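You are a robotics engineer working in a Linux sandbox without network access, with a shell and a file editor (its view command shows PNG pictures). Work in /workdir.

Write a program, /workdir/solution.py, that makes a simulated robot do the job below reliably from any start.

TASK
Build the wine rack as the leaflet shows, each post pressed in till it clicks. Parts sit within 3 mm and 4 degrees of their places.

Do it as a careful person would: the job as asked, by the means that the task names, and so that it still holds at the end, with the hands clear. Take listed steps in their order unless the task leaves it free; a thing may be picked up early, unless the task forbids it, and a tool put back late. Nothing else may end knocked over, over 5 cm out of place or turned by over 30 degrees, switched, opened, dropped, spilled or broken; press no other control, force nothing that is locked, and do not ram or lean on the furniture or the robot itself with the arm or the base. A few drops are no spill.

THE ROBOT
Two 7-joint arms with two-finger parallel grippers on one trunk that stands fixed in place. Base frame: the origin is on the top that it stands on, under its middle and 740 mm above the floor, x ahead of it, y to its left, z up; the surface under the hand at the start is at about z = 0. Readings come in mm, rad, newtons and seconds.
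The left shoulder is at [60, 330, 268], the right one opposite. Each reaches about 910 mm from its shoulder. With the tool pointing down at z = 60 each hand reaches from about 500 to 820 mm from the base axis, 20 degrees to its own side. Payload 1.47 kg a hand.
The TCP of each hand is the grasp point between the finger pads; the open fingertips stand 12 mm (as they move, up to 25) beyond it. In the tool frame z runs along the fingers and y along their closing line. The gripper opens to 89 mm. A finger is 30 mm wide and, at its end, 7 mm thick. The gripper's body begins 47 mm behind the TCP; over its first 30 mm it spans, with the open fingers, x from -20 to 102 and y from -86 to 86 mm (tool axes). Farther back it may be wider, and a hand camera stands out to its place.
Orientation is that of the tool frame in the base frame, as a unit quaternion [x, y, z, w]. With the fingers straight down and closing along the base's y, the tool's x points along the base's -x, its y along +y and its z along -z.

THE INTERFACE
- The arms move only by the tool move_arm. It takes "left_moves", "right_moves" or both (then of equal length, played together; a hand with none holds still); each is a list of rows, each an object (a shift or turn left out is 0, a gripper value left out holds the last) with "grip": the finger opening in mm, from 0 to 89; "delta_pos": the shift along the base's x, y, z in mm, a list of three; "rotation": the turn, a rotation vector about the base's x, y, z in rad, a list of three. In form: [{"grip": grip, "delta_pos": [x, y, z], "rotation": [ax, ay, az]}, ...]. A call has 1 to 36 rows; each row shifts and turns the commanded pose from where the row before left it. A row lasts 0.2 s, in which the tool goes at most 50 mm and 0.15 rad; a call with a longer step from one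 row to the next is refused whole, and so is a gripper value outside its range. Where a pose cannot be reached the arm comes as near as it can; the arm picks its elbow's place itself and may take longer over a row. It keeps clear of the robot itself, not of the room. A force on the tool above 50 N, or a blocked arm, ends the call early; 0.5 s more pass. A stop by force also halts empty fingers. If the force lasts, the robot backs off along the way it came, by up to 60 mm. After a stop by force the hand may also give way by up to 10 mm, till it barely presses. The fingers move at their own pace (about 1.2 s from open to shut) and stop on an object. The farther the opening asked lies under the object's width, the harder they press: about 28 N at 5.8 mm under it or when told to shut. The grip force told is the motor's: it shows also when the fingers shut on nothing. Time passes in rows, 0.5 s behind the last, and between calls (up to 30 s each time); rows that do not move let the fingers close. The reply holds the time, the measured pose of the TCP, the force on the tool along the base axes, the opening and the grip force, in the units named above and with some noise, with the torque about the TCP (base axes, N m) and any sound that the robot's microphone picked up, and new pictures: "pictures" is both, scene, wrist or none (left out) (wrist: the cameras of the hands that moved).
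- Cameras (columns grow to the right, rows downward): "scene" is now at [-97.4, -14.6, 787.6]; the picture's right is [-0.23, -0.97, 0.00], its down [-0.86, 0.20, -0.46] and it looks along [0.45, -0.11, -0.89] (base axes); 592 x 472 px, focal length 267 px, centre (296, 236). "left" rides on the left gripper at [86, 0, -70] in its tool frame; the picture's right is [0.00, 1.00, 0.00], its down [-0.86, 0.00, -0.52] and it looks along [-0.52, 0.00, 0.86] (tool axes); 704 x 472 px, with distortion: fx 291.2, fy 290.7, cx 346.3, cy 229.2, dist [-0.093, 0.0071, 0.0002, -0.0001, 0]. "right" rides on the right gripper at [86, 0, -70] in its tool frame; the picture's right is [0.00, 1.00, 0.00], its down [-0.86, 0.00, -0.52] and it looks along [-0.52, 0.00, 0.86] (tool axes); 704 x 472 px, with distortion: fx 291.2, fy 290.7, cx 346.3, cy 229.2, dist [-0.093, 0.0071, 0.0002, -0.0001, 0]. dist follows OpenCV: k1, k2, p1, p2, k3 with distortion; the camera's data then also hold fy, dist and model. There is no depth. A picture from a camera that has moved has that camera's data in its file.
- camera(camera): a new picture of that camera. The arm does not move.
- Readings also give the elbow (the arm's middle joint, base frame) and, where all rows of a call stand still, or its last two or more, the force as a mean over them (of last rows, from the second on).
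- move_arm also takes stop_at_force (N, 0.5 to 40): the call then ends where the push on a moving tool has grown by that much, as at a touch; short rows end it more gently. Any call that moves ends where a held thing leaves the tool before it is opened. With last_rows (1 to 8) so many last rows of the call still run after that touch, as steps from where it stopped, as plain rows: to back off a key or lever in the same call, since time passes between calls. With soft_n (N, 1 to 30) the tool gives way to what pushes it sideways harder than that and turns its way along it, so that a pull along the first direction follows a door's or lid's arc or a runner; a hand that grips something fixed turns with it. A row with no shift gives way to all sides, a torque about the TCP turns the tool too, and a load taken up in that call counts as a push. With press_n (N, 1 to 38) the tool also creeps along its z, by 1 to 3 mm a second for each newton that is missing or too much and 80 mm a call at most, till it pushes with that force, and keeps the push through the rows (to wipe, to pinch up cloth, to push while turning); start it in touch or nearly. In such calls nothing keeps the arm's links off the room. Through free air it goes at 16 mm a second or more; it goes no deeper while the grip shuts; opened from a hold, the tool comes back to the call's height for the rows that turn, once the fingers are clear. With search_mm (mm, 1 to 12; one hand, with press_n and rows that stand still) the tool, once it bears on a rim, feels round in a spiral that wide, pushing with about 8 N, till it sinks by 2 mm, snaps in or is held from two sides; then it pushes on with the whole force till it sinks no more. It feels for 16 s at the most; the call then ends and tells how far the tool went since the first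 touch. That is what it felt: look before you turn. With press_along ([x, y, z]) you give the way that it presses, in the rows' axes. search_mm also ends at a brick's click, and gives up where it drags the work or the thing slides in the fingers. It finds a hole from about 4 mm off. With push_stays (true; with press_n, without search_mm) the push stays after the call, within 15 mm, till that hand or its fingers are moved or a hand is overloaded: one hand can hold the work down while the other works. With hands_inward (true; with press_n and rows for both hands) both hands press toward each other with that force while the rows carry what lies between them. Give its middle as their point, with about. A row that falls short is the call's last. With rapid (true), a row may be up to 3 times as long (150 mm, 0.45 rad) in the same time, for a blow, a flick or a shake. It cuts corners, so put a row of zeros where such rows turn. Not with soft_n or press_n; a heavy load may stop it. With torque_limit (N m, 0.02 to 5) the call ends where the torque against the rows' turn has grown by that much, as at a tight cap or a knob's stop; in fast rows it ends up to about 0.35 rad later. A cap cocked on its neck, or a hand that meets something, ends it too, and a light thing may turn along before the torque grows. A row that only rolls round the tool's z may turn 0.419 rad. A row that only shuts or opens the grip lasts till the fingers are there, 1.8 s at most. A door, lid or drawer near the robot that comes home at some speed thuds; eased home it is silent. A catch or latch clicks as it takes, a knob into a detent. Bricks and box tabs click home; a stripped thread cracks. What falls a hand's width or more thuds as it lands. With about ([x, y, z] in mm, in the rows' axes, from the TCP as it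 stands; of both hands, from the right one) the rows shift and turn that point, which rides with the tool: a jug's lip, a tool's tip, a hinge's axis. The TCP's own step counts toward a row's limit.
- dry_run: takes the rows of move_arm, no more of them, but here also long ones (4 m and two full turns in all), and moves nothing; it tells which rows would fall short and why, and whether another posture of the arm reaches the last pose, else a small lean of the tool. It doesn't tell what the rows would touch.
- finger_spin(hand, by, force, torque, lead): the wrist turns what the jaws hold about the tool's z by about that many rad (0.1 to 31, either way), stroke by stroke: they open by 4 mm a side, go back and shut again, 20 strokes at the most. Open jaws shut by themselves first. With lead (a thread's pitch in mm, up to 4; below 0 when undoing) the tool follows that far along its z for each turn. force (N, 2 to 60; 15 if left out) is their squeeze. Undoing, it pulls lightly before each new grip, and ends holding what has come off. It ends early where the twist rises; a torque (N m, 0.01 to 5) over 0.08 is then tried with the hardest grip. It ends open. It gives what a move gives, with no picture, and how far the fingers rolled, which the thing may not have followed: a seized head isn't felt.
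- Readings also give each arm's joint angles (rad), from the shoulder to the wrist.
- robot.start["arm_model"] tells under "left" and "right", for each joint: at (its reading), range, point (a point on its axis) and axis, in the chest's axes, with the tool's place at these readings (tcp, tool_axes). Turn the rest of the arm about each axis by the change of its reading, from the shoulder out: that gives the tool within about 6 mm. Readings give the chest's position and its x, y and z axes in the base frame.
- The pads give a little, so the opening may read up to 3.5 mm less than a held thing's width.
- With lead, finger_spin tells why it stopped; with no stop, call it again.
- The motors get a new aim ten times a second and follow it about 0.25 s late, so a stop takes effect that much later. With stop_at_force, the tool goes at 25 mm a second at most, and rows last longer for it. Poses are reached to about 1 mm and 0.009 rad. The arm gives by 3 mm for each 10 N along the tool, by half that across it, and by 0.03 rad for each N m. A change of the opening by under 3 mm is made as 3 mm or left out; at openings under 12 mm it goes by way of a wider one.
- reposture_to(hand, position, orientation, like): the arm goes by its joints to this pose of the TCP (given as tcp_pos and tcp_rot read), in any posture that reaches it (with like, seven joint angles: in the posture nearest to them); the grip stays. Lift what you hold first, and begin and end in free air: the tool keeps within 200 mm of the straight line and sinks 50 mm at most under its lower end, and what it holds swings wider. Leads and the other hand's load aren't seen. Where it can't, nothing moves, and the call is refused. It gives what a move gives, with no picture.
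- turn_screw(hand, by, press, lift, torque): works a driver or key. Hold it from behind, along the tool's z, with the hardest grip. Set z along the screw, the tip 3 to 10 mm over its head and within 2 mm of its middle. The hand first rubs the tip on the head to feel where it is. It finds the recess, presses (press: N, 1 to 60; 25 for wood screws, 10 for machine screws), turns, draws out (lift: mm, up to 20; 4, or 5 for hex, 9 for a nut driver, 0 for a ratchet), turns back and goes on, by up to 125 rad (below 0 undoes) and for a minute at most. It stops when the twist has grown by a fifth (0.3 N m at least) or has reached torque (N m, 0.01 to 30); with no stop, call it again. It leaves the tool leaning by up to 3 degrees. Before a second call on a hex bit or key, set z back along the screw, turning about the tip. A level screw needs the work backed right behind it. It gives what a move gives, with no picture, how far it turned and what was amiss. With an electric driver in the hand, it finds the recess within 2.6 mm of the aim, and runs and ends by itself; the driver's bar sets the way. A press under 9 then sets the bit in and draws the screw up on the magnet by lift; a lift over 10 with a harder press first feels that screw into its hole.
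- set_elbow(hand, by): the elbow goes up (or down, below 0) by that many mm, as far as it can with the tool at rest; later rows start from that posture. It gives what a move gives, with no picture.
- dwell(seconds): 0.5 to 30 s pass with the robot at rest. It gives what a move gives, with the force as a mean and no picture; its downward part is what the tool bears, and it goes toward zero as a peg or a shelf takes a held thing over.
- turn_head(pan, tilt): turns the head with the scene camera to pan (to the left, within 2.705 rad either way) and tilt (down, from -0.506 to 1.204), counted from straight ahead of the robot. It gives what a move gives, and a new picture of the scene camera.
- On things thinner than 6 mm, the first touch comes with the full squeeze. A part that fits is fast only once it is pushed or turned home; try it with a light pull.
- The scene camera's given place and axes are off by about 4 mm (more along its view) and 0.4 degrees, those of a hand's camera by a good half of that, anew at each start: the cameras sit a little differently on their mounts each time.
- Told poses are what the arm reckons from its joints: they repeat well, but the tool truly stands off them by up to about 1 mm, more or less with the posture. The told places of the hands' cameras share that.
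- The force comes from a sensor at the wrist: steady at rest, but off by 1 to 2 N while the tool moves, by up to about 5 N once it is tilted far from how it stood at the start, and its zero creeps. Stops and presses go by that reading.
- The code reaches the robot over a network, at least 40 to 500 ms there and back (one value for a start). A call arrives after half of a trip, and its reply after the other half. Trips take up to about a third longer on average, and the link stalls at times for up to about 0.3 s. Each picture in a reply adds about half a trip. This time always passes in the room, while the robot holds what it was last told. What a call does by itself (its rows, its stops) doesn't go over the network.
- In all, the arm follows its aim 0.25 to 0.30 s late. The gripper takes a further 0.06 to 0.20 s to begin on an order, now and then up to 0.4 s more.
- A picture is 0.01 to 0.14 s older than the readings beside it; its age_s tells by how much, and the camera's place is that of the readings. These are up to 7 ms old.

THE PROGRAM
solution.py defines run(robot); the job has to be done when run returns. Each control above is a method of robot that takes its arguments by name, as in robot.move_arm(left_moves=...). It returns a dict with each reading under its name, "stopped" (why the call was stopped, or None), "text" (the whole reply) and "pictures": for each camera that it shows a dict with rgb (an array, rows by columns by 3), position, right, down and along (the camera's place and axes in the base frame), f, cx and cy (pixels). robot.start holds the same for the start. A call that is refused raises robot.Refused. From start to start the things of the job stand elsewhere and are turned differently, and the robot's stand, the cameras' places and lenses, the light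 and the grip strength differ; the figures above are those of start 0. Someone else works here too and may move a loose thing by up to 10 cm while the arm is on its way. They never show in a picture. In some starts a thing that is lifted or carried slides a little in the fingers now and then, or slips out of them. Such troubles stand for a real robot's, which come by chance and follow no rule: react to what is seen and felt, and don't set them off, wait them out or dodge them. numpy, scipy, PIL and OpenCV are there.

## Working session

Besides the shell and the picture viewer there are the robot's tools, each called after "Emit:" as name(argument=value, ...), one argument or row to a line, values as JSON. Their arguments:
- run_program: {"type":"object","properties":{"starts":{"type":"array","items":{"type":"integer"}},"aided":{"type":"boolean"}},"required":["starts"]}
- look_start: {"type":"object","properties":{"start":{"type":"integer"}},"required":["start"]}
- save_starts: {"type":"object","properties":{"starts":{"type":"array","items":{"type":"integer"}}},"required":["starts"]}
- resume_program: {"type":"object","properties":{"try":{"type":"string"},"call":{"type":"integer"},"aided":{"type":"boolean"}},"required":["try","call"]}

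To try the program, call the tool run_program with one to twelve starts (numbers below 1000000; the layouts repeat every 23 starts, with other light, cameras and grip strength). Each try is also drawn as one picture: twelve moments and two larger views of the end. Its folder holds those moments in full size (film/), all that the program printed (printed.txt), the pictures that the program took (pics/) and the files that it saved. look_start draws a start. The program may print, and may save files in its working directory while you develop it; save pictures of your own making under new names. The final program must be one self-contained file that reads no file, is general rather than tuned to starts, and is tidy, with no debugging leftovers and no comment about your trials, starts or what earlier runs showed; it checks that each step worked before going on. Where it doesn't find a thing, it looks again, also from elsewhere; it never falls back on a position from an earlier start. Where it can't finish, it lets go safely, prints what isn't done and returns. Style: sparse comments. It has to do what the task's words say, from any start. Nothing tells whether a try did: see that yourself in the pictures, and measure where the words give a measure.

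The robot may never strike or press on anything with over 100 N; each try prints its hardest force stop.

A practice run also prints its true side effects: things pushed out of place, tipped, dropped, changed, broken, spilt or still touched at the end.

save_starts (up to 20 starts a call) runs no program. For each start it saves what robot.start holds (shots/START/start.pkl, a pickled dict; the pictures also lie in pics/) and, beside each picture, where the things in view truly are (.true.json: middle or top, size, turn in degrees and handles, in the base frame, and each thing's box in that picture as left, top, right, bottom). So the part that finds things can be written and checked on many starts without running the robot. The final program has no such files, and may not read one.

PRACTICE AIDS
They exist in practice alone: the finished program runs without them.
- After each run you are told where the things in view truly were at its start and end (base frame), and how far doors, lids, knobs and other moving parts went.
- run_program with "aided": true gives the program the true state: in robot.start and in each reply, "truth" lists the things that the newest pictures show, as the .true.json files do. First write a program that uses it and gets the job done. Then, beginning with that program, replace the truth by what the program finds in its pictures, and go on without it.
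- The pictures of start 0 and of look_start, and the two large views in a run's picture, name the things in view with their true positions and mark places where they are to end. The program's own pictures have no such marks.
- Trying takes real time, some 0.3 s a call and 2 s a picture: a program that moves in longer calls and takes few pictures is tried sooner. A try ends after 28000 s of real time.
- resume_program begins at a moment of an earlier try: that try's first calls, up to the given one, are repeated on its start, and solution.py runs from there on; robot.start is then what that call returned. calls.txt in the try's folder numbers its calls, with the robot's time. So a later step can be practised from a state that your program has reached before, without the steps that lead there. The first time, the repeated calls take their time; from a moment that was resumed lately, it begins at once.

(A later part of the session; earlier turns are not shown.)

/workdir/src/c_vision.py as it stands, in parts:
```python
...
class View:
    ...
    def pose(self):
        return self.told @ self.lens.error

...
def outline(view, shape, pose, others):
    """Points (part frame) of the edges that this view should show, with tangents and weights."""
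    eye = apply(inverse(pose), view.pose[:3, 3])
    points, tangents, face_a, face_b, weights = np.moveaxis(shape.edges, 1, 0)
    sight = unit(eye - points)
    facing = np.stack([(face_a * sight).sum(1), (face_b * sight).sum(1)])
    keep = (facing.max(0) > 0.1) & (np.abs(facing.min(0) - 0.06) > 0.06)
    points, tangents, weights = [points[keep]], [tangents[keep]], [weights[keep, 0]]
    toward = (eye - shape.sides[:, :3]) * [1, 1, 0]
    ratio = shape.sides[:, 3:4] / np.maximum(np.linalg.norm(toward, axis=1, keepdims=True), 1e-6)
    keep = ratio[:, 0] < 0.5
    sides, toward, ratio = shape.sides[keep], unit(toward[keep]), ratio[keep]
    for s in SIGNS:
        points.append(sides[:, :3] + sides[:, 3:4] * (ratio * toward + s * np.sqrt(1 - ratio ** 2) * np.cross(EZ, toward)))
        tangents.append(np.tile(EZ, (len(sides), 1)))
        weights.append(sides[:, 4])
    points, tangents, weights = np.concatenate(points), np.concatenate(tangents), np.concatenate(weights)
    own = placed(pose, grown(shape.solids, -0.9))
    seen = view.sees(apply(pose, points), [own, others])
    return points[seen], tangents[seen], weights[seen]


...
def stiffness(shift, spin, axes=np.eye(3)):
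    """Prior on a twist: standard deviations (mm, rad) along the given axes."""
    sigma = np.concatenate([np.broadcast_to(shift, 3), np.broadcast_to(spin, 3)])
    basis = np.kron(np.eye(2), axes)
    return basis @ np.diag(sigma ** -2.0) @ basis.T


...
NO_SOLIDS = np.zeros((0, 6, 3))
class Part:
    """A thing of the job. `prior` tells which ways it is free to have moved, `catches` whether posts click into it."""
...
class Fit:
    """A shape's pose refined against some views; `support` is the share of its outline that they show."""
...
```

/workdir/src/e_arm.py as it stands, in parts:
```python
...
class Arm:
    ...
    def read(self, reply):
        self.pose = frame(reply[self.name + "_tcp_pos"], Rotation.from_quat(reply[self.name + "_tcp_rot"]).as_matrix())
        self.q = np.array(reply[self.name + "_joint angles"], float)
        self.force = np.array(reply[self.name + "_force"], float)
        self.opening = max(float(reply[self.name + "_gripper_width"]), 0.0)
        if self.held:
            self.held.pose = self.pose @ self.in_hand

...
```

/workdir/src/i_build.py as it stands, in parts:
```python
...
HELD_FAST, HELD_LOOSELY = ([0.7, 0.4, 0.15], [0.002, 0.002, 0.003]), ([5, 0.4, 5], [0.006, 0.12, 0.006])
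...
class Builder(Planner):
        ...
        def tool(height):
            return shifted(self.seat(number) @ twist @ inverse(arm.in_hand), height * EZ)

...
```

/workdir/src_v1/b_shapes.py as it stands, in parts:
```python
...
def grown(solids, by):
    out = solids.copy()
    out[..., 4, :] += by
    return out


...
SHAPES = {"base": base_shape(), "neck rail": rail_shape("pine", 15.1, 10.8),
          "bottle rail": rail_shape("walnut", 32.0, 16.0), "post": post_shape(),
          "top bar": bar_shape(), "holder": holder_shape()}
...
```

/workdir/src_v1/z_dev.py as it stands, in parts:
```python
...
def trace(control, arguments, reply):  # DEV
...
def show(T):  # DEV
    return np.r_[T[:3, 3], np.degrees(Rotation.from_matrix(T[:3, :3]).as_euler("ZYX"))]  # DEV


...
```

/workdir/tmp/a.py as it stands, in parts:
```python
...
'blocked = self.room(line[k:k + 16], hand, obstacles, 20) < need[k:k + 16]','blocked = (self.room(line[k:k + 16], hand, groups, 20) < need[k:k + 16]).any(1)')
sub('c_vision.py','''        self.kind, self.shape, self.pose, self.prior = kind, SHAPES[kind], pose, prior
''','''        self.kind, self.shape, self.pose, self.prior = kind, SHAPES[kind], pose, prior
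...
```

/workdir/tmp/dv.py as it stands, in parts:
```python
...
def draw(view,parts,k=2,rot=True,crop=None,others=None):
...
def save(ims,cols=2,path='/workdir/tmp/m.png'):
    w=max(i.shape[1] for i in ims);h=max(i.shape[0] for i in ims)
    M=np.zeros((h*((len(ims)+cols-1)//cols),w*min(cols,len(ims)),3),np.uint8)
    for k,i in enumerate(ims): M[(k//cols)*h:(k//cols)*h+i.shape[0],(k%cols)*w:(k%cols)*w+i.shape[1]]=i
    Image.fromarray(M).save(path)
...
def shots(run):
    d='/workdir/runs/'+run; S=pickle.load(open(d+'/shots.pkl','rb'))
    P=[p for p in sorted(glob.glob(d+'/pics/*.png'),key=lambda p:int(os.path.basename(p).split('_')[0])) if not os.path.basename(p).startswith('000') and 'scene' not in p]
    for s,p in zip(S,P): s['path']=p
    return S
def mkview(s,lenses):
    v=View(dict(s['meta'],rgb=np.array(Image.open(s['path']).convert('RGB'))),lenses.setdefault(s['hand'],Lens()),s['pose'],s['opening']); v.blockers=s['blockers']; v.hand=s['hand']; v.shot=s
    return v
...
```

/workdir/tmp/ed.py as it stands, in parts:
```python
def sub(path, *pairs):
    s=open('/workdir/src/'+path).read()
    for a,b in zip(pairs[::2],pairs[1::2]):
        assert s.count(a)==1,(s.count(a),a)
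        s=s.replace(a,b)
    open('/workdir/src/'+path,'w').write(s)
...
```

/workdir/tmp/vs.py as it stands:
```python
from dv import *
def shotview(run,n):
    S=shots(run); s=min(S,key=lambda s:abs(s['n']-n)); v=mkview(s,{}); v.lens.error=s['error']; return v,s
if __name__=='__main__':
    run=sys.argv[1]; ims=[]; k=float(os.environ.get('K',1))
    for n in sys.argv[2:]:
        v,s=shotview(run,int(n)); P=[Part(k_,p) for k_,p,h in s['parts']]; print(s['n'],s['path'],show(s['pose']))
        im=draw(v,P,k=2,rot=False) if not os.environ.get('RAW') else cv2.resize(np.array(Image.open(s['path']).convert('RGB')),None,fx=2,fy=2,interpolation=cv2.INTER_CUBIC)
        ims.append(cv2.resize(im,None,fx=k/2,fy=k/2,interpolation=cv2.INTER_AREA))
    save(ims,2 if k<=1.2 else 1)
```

View /workdir/tmp/m.png

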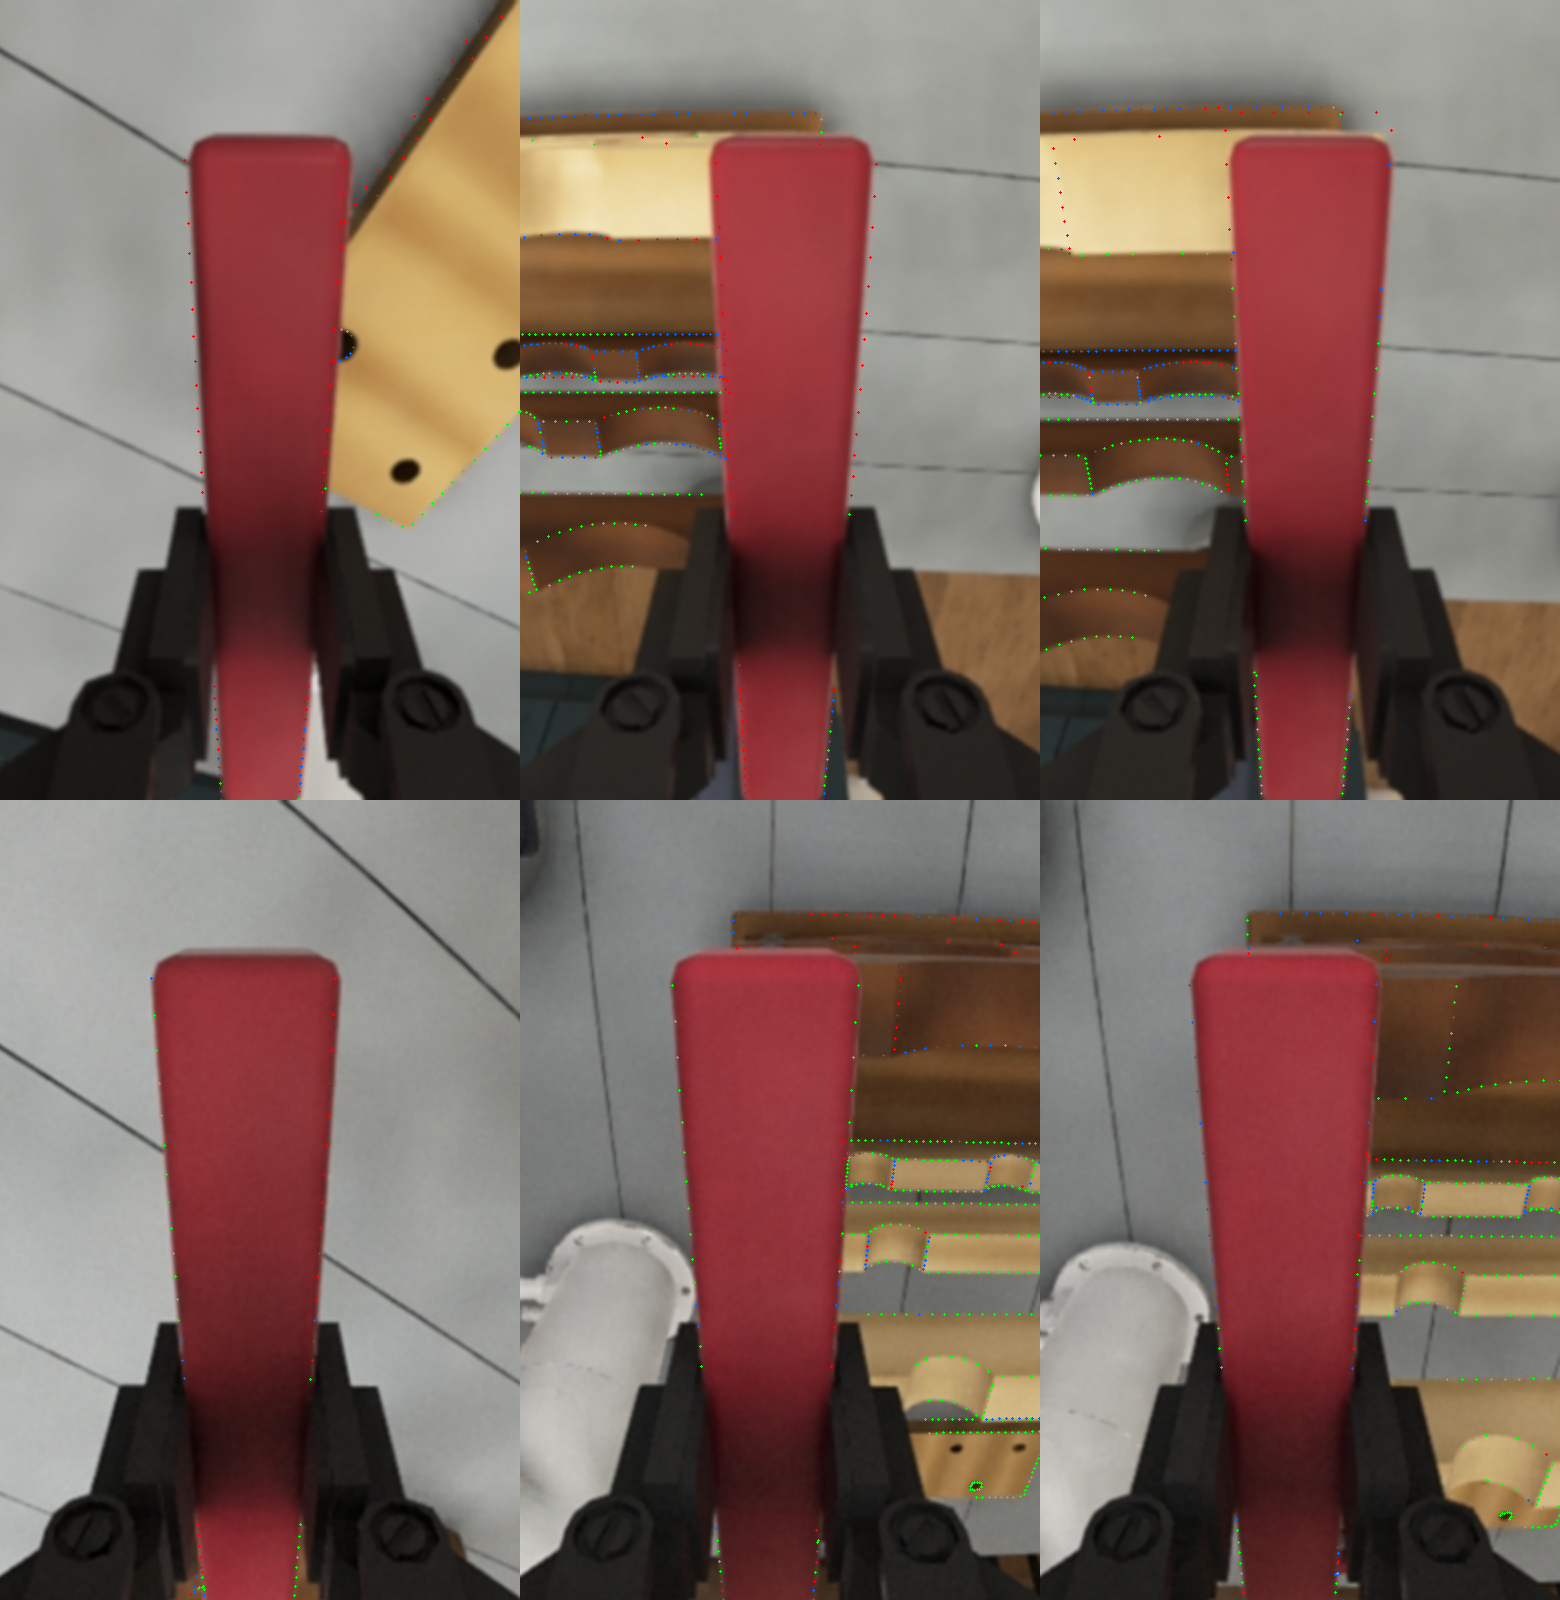

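```bash
cd /workdir/tmp && cat ed.py && cat > h1.py <<'E'
from vs import *
from i_build import HELD_LOOSELY
import glob
def check(run,kind):
    out=[]
    for s in shots(run):
        H=[(k,p) for k,p,h in s['parts'] if h and k==kind]
        if not H: prev=None; continue
        v=mkview(s,{}); v.lens.error=s['error']; k,p=H[0]
        if prev is None: prev=inverse(s['pose'])@p; out.append('|')
        scr=np.concatenate([grown(Part(k_,p_).solids,-.5) for k_,p_,h in s['parts'] if not h])
        f=Fit(SHAPES[k],v.tool@prev,[v],scr,stiffness(*HELD_LOOSELY,v.tool[:3,:3]),(5.0,3.0,1.5,.8))
        d=show(inverse(v.tool)@f.pose@inverse(prev)); out.append('%d:(%.1f %.1f %.1f° %.2f)'%(s['n'],d[0],d[2],d[4],f.support))
    print(run,' '.join(out))
for r in (47,48,51,53,58,59,64): check('020_start%d'%r,sys.argv[1])
E
python h1.py "top bar"
python - <<'E'
from ed import *
sub('c_vision',"""    keep = (facing.max(0) > 0.1) & (np.abs(facing.min(0) - 0.06) > 0.06)
""","""    blurred = (np.abs(facing.min(0) - 0.06) < 0.06) & (np.linalg.norm(eye - points, axis=1) > 120)
    keep = (facing.max(0) > 0.1) & ~blurred
""")
E
echo; python h1.py "top bar"
```

```text
def sub(path, *pairs):
    s=open('/workdir/src/'+path).read()
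    for a,b in zip(pairs[::2],pairs[1::2]):
        assert s.count(a)==1,(s.count(a),a)
        s=s.replace(a,b)
    open('/workdir/src/'+path,'w').write(s)
def between(path,a,b,new):
    s=open('/workdir/src/'+path).read()
    assert s.count(a)==1,(s.count(a),a)
    i=s.index(a); j=s.index(b,i+1) if b else len(s)
    open('/workdir/src/'+path,'w').write(s[:i]+new+s[j:])
020_start47 | 384:(-1.2 -0.7 0.9° 0.95) 388:(4.2 -1.9 -0.3° 0.87) 390:(4.8 -2.4 -0.4° 0.85) 397:(3.4 -3.9 2.9° 0.89) 399:(3.7 -3.8 2.9° 0.89) 406:(5.3 -4.4 -1.1° 0.85) 408:(3.9 -4.3 -0.8° 0.86) 417:(1.2 -4.8 -2.4° 0.93) 419:(1.6 -4.6 -2.6° 0.91) | 456:(-0.4 1.6 -0.5° 0.84) 459:(-0.3 1.0 0.0° 0.81) 470:(6.7 -13.6 1.2° 0.35) 474:(8.6 -13.4 0.8° 0.43) 476:(8.8 -13.5 0.8° 0.40)
020_start48 | 406:(-0.7 0.6 0.1° 0.82) 411:(-0.7 0.4 0.1° 0.70) 421:(10.2 -12.9 0.4° 0.35) | 445:(0.3 0.6 -0.7° 0.82) 451:(-0.0 0.4 -1.5° 0.80) 462:(13.9 -13.6 -0.3° 0.53) 466:(1.5 -14.5 -0.8° 0.58) 468:(1.5 -13.1 0.6° 0.58) 475:(1.4 -13.5 -2.3° 0.48) 477:(1.4 -13.8 -2.2° 0.47) | 534:(-0.3 0.1 0.4° 0.84) 537:(0.1 0.8 0.4° 0.88) 548:(-5.4 -18.2 4.1° 0.44) 551:(-1.3 -14.4 -0.2° 0.33) 553:(-3.4 -22.8 1.6° 0.60)
020_start51 | 460:(0.4 -1.0 0.4° 0.95) 463:(1.6 -1.6 0.1° 0.92) 465:(1.7 -1.8 -0.0° 0.92) | 502:(0.2 -1.9 -0.6° 0.82) 506:(1.2 -3.6 -2.0° 0.81) 517:(-7.6 -16.3 19.5° 0.47) 521:(-4.4 -15.9 15.7° 0.37) 523:(-5.8 -17.2 18.6° 0.42)
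020_start53 | 363:(0.8 -1.0 0.2° 0.95) 366:(3.2 -1.8 -0.1° 0.92) 368:(2.4 -1.9 0.1° 0.94) 375:(-3.0 -2.9 2.9° 0.66) 377:(1.7 -3.0 3.2° 0.92) | 415:(0.7 -1.0 0.1° 0.91) 418:(3.1 -0.9 -0.7° 0.86) 420:(3.4 -1.0 -0.8° 0.88)
020_start58 | 508:(0.6 -1.8 -2.3° 0.80) 512:(-0.6 0.5 2.0° 0.82) 514:(-1.1 0.9 2.3° 0.80) | 550:(-0.3 -0.9 0.2° 0.82) 555:(-0.7 -1.7 -0.2° 0.71) 565:(4.4 -0.9 -2.0° 0.21) 568:(5.2 -1.8 -1.9° 0.23) 570:(5.4 -2.2 -1.7° 0.23)
020_start59 | 449:(0.2 0.3 0.1° 0.79) 454:(-0.3 -0.5 0.7° 0.80) 465:(4.1 -17.7 -6.1° 0.42) 469:(-0.6 -22.8 -4.0° 0.53) 471:(-1.6 -23.6 0.4° 0.63) | 510:(0.0 -0.9 0.4° 0.89) 513:(-0.2 -0.1 0.1° 0.79) 524:(10.1 -9.7 2.8° 0.44) 528:(13.7 -12.6 0.2° 0.54) 530:(6.5 -13.7 -0.9° 0.56)
020_start64 | 449:(-1.1 -1.3 0.4° 0.91) 453:(-0.6 -0.7 0.1° 0.88) 455:(-2.4 0.2 0.4° 0.90) 462:(-2.7 -1.0 3.1° 0.80) 464:(-2.1 -1.6 3.1° 0.77) 471:(-10.5 -3.6 4.6° 0.57) 473:(-11.3 -3.8 4.4° 0.53) | 513:(-2.8 -0.0 0.7° 0.90) 517:(1.3 -1.6 -0.1° 0.88) 519:(-1.1 -0.8 0.4° 0.88)

020_start47 | 384:(-1.2 -0.7 0.9° 0.95) 388:(4.2 -1.9 -0.3° 0.87) 390:(4.8 -2.4 -0.4° 0.85) 397:(3.4 -3.9 2.9° 0.89) 399:(3.7 -3.8 2.9° 0.89) 406:(5.3 -4.4 -1.1° 0.85) 408:(3.9 -4.3 -0.8° 0.86) 417:(1.2 -4.8 -2.4° 0.93) 419:(1.6 -4.6 -2.6° 0.91) | 456:(-0.4 1.6 -0.5° 0.84) 459:(-0.3 1.0 0.0° 0.81) 470:(6.7 -13.6 1.2° 0.35) 474:(8.6 -13.4 0.8° 0.43) 476:(8.8 -13.5 0.8° 0.40)
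020_start48 | 406:(-0.7 0.6 0.1° 0.82) 411:(-0.7 0.4 0.1° 0.70) 421:(10.2 -12.9 0.4° 0.35) | 445:(0.3 0.6 -0.7° 0.82) 451:(-0.0 0.4 -1.5° 0.80) 462:(13.9 -13.6 -0.3° 0.53) 466:(1.5 -14.5 -0.8° 0.58) 468:(1.5 -13.1 0.6° 0.58) 475:(1.4 -13.5 -2.3° 0.48) 477:(1.4 -13.8 -2.2° 0.47) | 534:(-0.3 0.1 0.4° 0.84) 537:(0.1 0.8 0.4° 0.88) 548:(-5.4 -18.2 4.1° 0.44) 551:(-1.3 -14.4 -0.2° 0.33) 553:(-3.4 -22.8 1.6° 0.60)
020_start51 | 460:(0.4 -1.0 0.4° 0.95) 463:(1.6 -1.6 0.1° 0.92) 465:(1.7 -1.8 -0.0° 0.92) | 502:(0.2 -1.9 -0.6° 0.82) 506:(1.2 -3.6 -2.0° 0.81) 517:(-7.6 -16.3 19.5° 0.47) 521:(-4.4 -15.9 15.7° 0.37) 523:(-5.8 -17.2 18.6° 0.42)
020_start53 | 363:(0.8 -1.0 0.2° 0.95) 366:(3.2 -1.8 -0.1° 0.92) 368:(2.4 -1.9 0.1° 0.94) 375:(-3.0 -2.9 2.9° 0.66) 377:(1.7 -3.0 3.2° 0.92) | 415:(0.7 -1.0 0.1° 0.91) 418:(3.1 -0.9 -0.7° 0.86) 420:(3.4 -1.0 -0.8° 0.88)
020_start58 | 508:(0.6 -1.8 -2.3° 0.80) 512:(-0.6 0.5 2.0° 0.82) 514:(-1.1 0.9 2.3° 0.80) | 550:(-0.3 -0.9 0.2° 0.82) 555:(-0.7 -1.7 -0.2° 0.71) 565:(4.4 -0.9 -2.0° 0.21) 568:(5.2 -1.8 -1.9° 0.23) 570:(5.4 -2.2 -1.7° 0.23)
020_start59 | 449:(0.2 0.3 0.1° 0.79) 454:(-0.3 -0.5 0.7° 0.80) 465:(4.1 -17.7 -6.1° 0.42) 469:(-0.6 -22.8 -4.0° 0.53) 471:(-1.6 -23.6 0.4° 0.63) | 510:(0.0 -0.9 0.4° 0.89) 513:(-0.2 -0.1 0.1° 0.79) 524:(10.1 -9.7 2.8° 0.44) 528:(13.7 -12.6 0.2° 0.54) 530:(6.5 -13.7 -0.9° 0.56)
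020_start64 | 449:(-1.1 -1.3 0.4° 0.91) 453:(-0.6 -0.7 0.1° 0.88) 455:(-2.4 0.2 0.4° 0.90) 462:(-2.7 -1.0 3.1° 0.80) 464:(-2.1 -1.6 3.1° 0.77) 471:(-10.5 -3.6 4.6° 0.57) 473:(-11.3 -3.8 4.4° 0.53) | 513:(-2.8 -0.0 0.7° 0.90) 517:(1.3 -1.6 -0.1° 0.88) 519:(-1.1 -0.8 0.4° 0.88)Traceback (most recent call last):
  File "<stdin>", line 2, in <module>
  File "/workdir/tmp/ed.py", line 2, in sub
    s=open('/workdir/src/'+path).read()
      ~~~~^^^^^^^^^^^^^^^^^^^^^^
FileNotFoundError: [Errno 2] No such file or directory: '/workdir/src/c_vision'
```

```bash
cd /workdir/tmp && sed -i "s/if prev is None: prev=/if prev is None or s['hand']!=hand: hand=s['hand']; prev=/" h1.py && sed -i "s/^    out=\[\]/    out=[]; hand=None/" h1.py && python - <<'E'
from ed import *
sub('c_vision.py',"""    keep = (facing.max(0) > 0.1) & (np.abs(facing.min(0) - 0.06) > 0.06)
""","""    blurred = (np.abs(facing.min(0) - 0.06) < 0.06) & (np.linalg.norm(eye - points, axis=1) > 120)
    keep = (facing.max(0) > 0.1) & ~blurred
""")
E
python h1.py "top bar"
```

```text
020_start47 | 384:(0.9 -1.0 0.3° 0.91) 388:(1.0 -1.4 0.4° 0.85) 390:(1.0 -1.8 0.5° 0.85) 397:(-0.2 -3.0 3.5° 0.88) 399:(-0.1 -3.0 3.6° 0.87) 406:(1.0 -3.8 -0.1° 0.85) 408:(1.0 -4.6 -1.6° 0.89) 417:(1.2 -4.9 -2.4° 0.93) 419:(1.6 -4.6 -2.6° 0.92) | 456:(-0.4 1.6 -0.5° 0.84) 459:(-0.3 1.0 0.0° 0.81) | 470:(-1.5 0.9 0.1° 0.85) 474:(0.3 0.2 -0.1° 0.91) 476:(0.3 0.4 0.4° 0.92)
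020_start48 | 406:(-0.6 0.6 0.1° 0.82) 411:(-0.6 0.3 0.1° 0.70) | 421:(-1.1 1.3 -0.4° 0.85) | 445:(0.1 0.7 -0.5° 0.83) 451:(-0.5 0.5 -1.4° 0.79) | 462:(-2.1 0.0 -0.0° 0.85) 466:(2.8 -1.0 -1.2° 0.84) 468:(-4.0 0.4 0.3° 0.84) 475:(2.8 -1.9 -4.5° 0.84) 477:(-1.4 -1.0 -3.1° 0.85) | 534:(-0.3 0.1 0.4° 0.84) 537:(0.1 0.8 0.4° 0.88) | 548:(0.9 0.8 -0.3° 0.86) 551:(-1.3 1.3 0.2° 0.86) 553:(-2.8 0.8 0.7° 0.88)
020_start51 | 460:(0.4 -1.0 0.4° 0.95) 463:(1.6 -1.6 0.1° 0.92) 465:(1.7 -1.8 -0.0° 0.92) | 502:(0.2 -1.9 -0.6° 0.82) 506:(1.2 -3.6 -2.0° 0.81) | 517:(1.6 0.2 -0.4° 0.89) 521:(-0.3 1.3 -0.1° 0.93) 523:(-0.5 0.9 -0.1° 0.92)
020_start53 | 363:(3.7 -1.5 -0.3° 0.93) 366:(3.4 -1.8 -0.1° 0.89) 368:(3.5 -2.0 -0.1° 0.92) 375:(2.7 -3.6 2.1° 0.81) 377:(2.7 -3.0 2.9° 0.91) | 415:(1.2 -1.0 -0.0° 0.91) 418:(0.5 -0.7 -0.2° 0.86) 420:(0.5 -0.5 -0.3° 0.88)
020_start58 | 508:(0.6 -1.8 -2.3° 0.80) 512:(-0.6 0.5 2.0° 0.82) 514:(-1.1 0.9 2.3° 0.80) | 550:(-0.3 -0.9 0.2° 0.82) 555:(-0.7 -1.7 -0.2° 0.71) | 565:(0.4 2.0 0.5° 0.87) 568:(3.4 0.5 -0.1° 0.88) 570:(3.2 1.0 -0.4° 0.86)
020_start59 | 449:(0.2 0.3 0.1° 0.79) 454:(-0.3 -0.5 0.7° 0.80) | 465:(-1.2 0.0 0.2° 0.91) 469:(2.9 -1.0 -0.9° 0.84) 471:(2.7 -0.4 -1.0° 0.89) | 510:(0.0 -0.9 0.4° 0.89) 513:(-0.4 -0.1 0.2° 0.79) | 524:(-1.3 0.8 0.8° 0.88) 528:(2.0 0.2 -0.8° 0.91) 530:(1.7 0.3 -0.8° 0.90)
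020_start64 | 449:(0.4 -1.5 0.1° 0.89) 453:(0.5 -0.9 -0.0° 0.87) 455:(0.3 -0.3 -0.0° 0.85) 462:(0.6 -1.9 2.6° 0.82) 464:(0.8 -2.2 2.6° 0.82) 471:(0.5 -6.2 3.1° 0.54) 473:(-0.3 -6.2 2.8° 0.60) | 513:(-0.7 -0.4 0.3° 0.86) 517:(0.2 -1.4 0.1° 0.85) 519:(0.2 -1.1 0.2° 0.88)
```

```bash
cd /workdir && python - <<'E'
import glob,re,numpy as np
for f in sorted(glob.glob('runs/01[6-9]*/trace.txt')+glob.glob('runs/020*/trace.txt')):
    L=open(f).read().split('\n'); kind='';contact=False; first=False
    for i,l in enumerate(L):
        if l.startswith('STEP'): kind=' '.join(l.split()[2:-2])
        if l.startswith('  pick'): contact=False; first=True; g=re.findall(r'\[(.*?)\]',l)[1]
        if l.startswith('    down'): contact=True
        if l.startswith('    in hand'):
            a=re.findall(r'\[(.*?)\] ([0-9.]+)',l); d=np.array(a[1][0].split(),float)
            if not contact and 'SLID' in L[i+1] and (abs(d[0])>2.5 or abs(d[2])>2.5 or abs(d[4])>2): print(f[5:16],kind,'first' if first else '',d[[0,2,4]],a[0][1],a[1][1],'grasp',' '.join(g.split()))
            first=False
E
```

```text
016_start4/ bottle rail  [-1.31  1.94  2.74] 0.42 0.86 grasp -25. 0. 13. 0. -0. 0.
016_start4/ top bar  [-1.28  3.65 -0.36] 0.52 0.86 grasp 0. 0. 20. 0. -0. 0.
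016_start4/ top bar  [ 0.58  1.48 -2.6 ] 0.62 0.88 grasp 25. -25. 7. -0. 0. 90.
019_start0/ neck rail  [0.24 4.6  0.13] 0.34 0.89 grasp 0. 0. 13. 0. -0. 0.
019_start4/ bottle rail  [0.25 0.88 2.17] 0.45 0.82 grasp -25. 0. 23.03 0. -15. 0.
019_start4/ bottle rail first [-0.39 18.67 -0.03] 0.32 0.93 grasp 0. 0. 13. 0. -0. 0.
020_start47 top bar  [ 4.   -2.3  -0.19] 0.73 0.87 grasp 0. 0. 29. 0. -0. 0.
020_start48 post  [0.69 3.44 0.15] 0.42 0.8 grasp 0. 0. 20. 0. -15. 0.
020_start48 top bar  [ 3.01 -1.78 -1.28] 0.73 0.83 grasp 25. -0. -20. 0. 0. 180.
020_start58 bottle rail  [ 0.57  3.72 -1.34] 0.45 0.8 grasp 0. 0. 13. 0. -0. 0.
020_start58 bottle rail  [10.42 -0.81 17.65] 0.33 0.66 grasp -25. 0. 17.15 0. -30. 0.
020_start58 bottle rail  [-11.33   1.75 -10.71] 0.0 0.81 grasp -25. 0. 17.15 0. -30. 0.
020_start58 bottle rail  [ 2.34  0.16 -7.27] 0.14 0.72 grasp -25. 0. 17.15 0. -30. 0.
020_start58 bottle rail first [-0.01  6.02 -0.06] 0.41 0.92 grasp 0. 0. 13. 0. -0. 0.
020_start58 neck rail  [-1.36  0.79  4.97] 0.27 0.81 grasp -25. 0. 13. 0. -0. 0.
020_start58 top bar  [-1.02  0.78  2.2 ] 0.7 0.81 grasp -25. 0. 20. 0. -0. 0.
020_start60 post first [ 0.41 10.65 -0.02] 0.27 0.87 grasp 0. 0. 20. 0. -0. 0.
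020_start60 post  [-0.03  2.61  0.13] 0.62 0.85 grasp 0. 0. 20. 0. -0. 0.
020_start64 top bar  [-2.87 -0.28  0.53] 0.81 0.9 grasp 0. 0. 20. 0. -0. 0.
```

```bash
cd /workdir/tmp && python - <<'E'
from vs import *
from i_build import HELD_LOOSELY
ims=[]
for run,ns in (('020_start53',(357,359,363,368,418)),('020_start47',(377,379,384)),('020_start64',(449,517))):
    for n in ns:
        v,s=shotview(run,n); P=[Part(k_,p) for k_,p,h in s['parts']]
        H=[p for p,(k,_,h) in zip(P,s['parts']) if h]
        if H:
            p=H[0]; f=Fit(p.shape,p.pose,[v],NO_SOLIDS,stiffness(*HELD_LOOSELY,v.tool[:3,:3]),(5.0,3.0,1.5,.8)); print(s['n'],show(inverse(v.tool)@p.pose),show(inverse(v.tool)@f.pose)); p.pose=f.pose
        ims.append(draw(v,P,k=3,rot=False,crop=(285,30,410,260)))
save(ims,5)
E
grep -n "^STEP 15" -A18 ../runs/020_start53/trace.txt | cut -c1-150 | head -22
```

```text
363 [ -0.05   0.    29.42 180.     0.22 180.  ] [  3.52   0.33  27.94 179.94   0.53 179.95]
368 [   0.87    0.29   28.15 -179.87   -0.07  179.95] [   3.38    0.49   27.36 -179.76    0.33  179.92]
418 [ -0.07   0.62  19.55 179.98   0.06 179.98] [   0.82    0.71   18.91 -179.92    0.18  179.95]
384 [   0.13   -0.     29.29 -180.      0.1  -180.  ] [   1.22    0.61   28.3  -179.93   -0.24  179.87]
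449 [  0.72  -0.    19.92 180.    -0.05 180.  ] [   1.18   -0.05   18.42 -179.69   -0.19 -180.  ]
517 [  -0.47    0.3    20.03 -179.95    0.01  179.99] [ -0.41   0.44  18.87 179.94  -0.26 179.98]
526:STEP 15 top bar call 349
527-  pick right [ 351.12 -472.41   21.69   -0.12    0.05    1.17] grasp [ 0.  0. 29.  0. -0.  0.] 44.0 1.29
528-   #350 t=535/657 right 1 rows [0 0 0] 44.0  -> [140.7, -65.7, 347.4] F[0.0, -0.1, -0.2] w43.6 
529-   #351 t=537/658 right rep dq 0.02  -> [141.3, -65.3, 427.0] F[-0.1, -0.1, -0.4] w43.6 
530-   #352 t=539/660 right rep dq 0.01  -> [365.8, -201.9, 294.1] F[-0.1, 0.0, -0.2] w43.6 
531-   #353 t=541/661 right rep dq 0.01  -> [351.4, -475.7, 160.2] F[-0.1, 0.0, -0.3] w43.6 
532-   #354 t=542/662 right 1 rows [-0.1  0.1  0.2]   -> [350.6, -475.3, 160.4] F[-0.2, 0.0, -0.3] w43.6 
533-    confirm top bar [ 341.55 -474.86   18.72   -0.04    0.04    1.16] [-9.56 -2.45 -2.97] 0.98 0.98 83.0
534-   #356 t=544/664 right 4 rows [ -9.4  -0.6 -92.1]   -> [341.3, -475.9, 69.0] F[-0.1, 0.0, -0.2] w43.6 
535-    confirm top bar [ 338.39 -474.99   17.68   -0.07   -0.24    1.14] [-3.17 -0.13 -1.04] 0.95 0.95 83.0
536-   #358 t=545/665 right 1 rows [-3.3 -0.1 -1.1]   -> [338.5, -475.8, 68.0] F[-0.1, 0.0, -0.1] w43.6 
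537-   #359 t=546/666 right 3 rows [ -0.    0.4 -20.8]  {'stop_at_force': 6} -> [338.3, -475.6, 47.0] F[0.0, -0.1, -0.2] w43.6 
538-   #360 t=548/668 right 1 rows [0 0 0] 0.0  -> [338.2, -475.6, 47.1] F[0.1, -0.1, -0.2] w22.0 
539-   #361 t=550/669 right 3 rows [-0.  -0.4 19.9]   -> [337.5, -476.2, 66.5] F[-0.1, -0.1, -0.8] w22.0 
540-   #362 t=551/673 right 4 rows [ 0.1 -1.8 90. ]   -> [337.5, -478.0, 157.1] F[0.1, -0.2, -0.8] w22.0 
541-    in hand [-0.33  0.25 -0.12  0.02  0.    0.01] 0.87 [ 0.7   0.31 -1.23  0.04  0.28  0.05] 0.95 64.0
542-    SLID
543-   #364 t=554/677 right rep dq 0.00  -> [160.7, -192.7, 402.4] F[0.1, 0.0, -0.4] w22.0 
544-   #365 t=555/678 right 3 rows [  0.2   0.3 -50.1]   -> [162.0, -192.0, 352.3] F[0.0, 0.0, -0.7] w22.0 
--
561:STEP 15 top bar call 372
562-   #373 t=567/703 right rep dq 0.00  -> [161.9, -191.2, 402.0] F[-0.1, -0.1, -0.6] w22.0 
```

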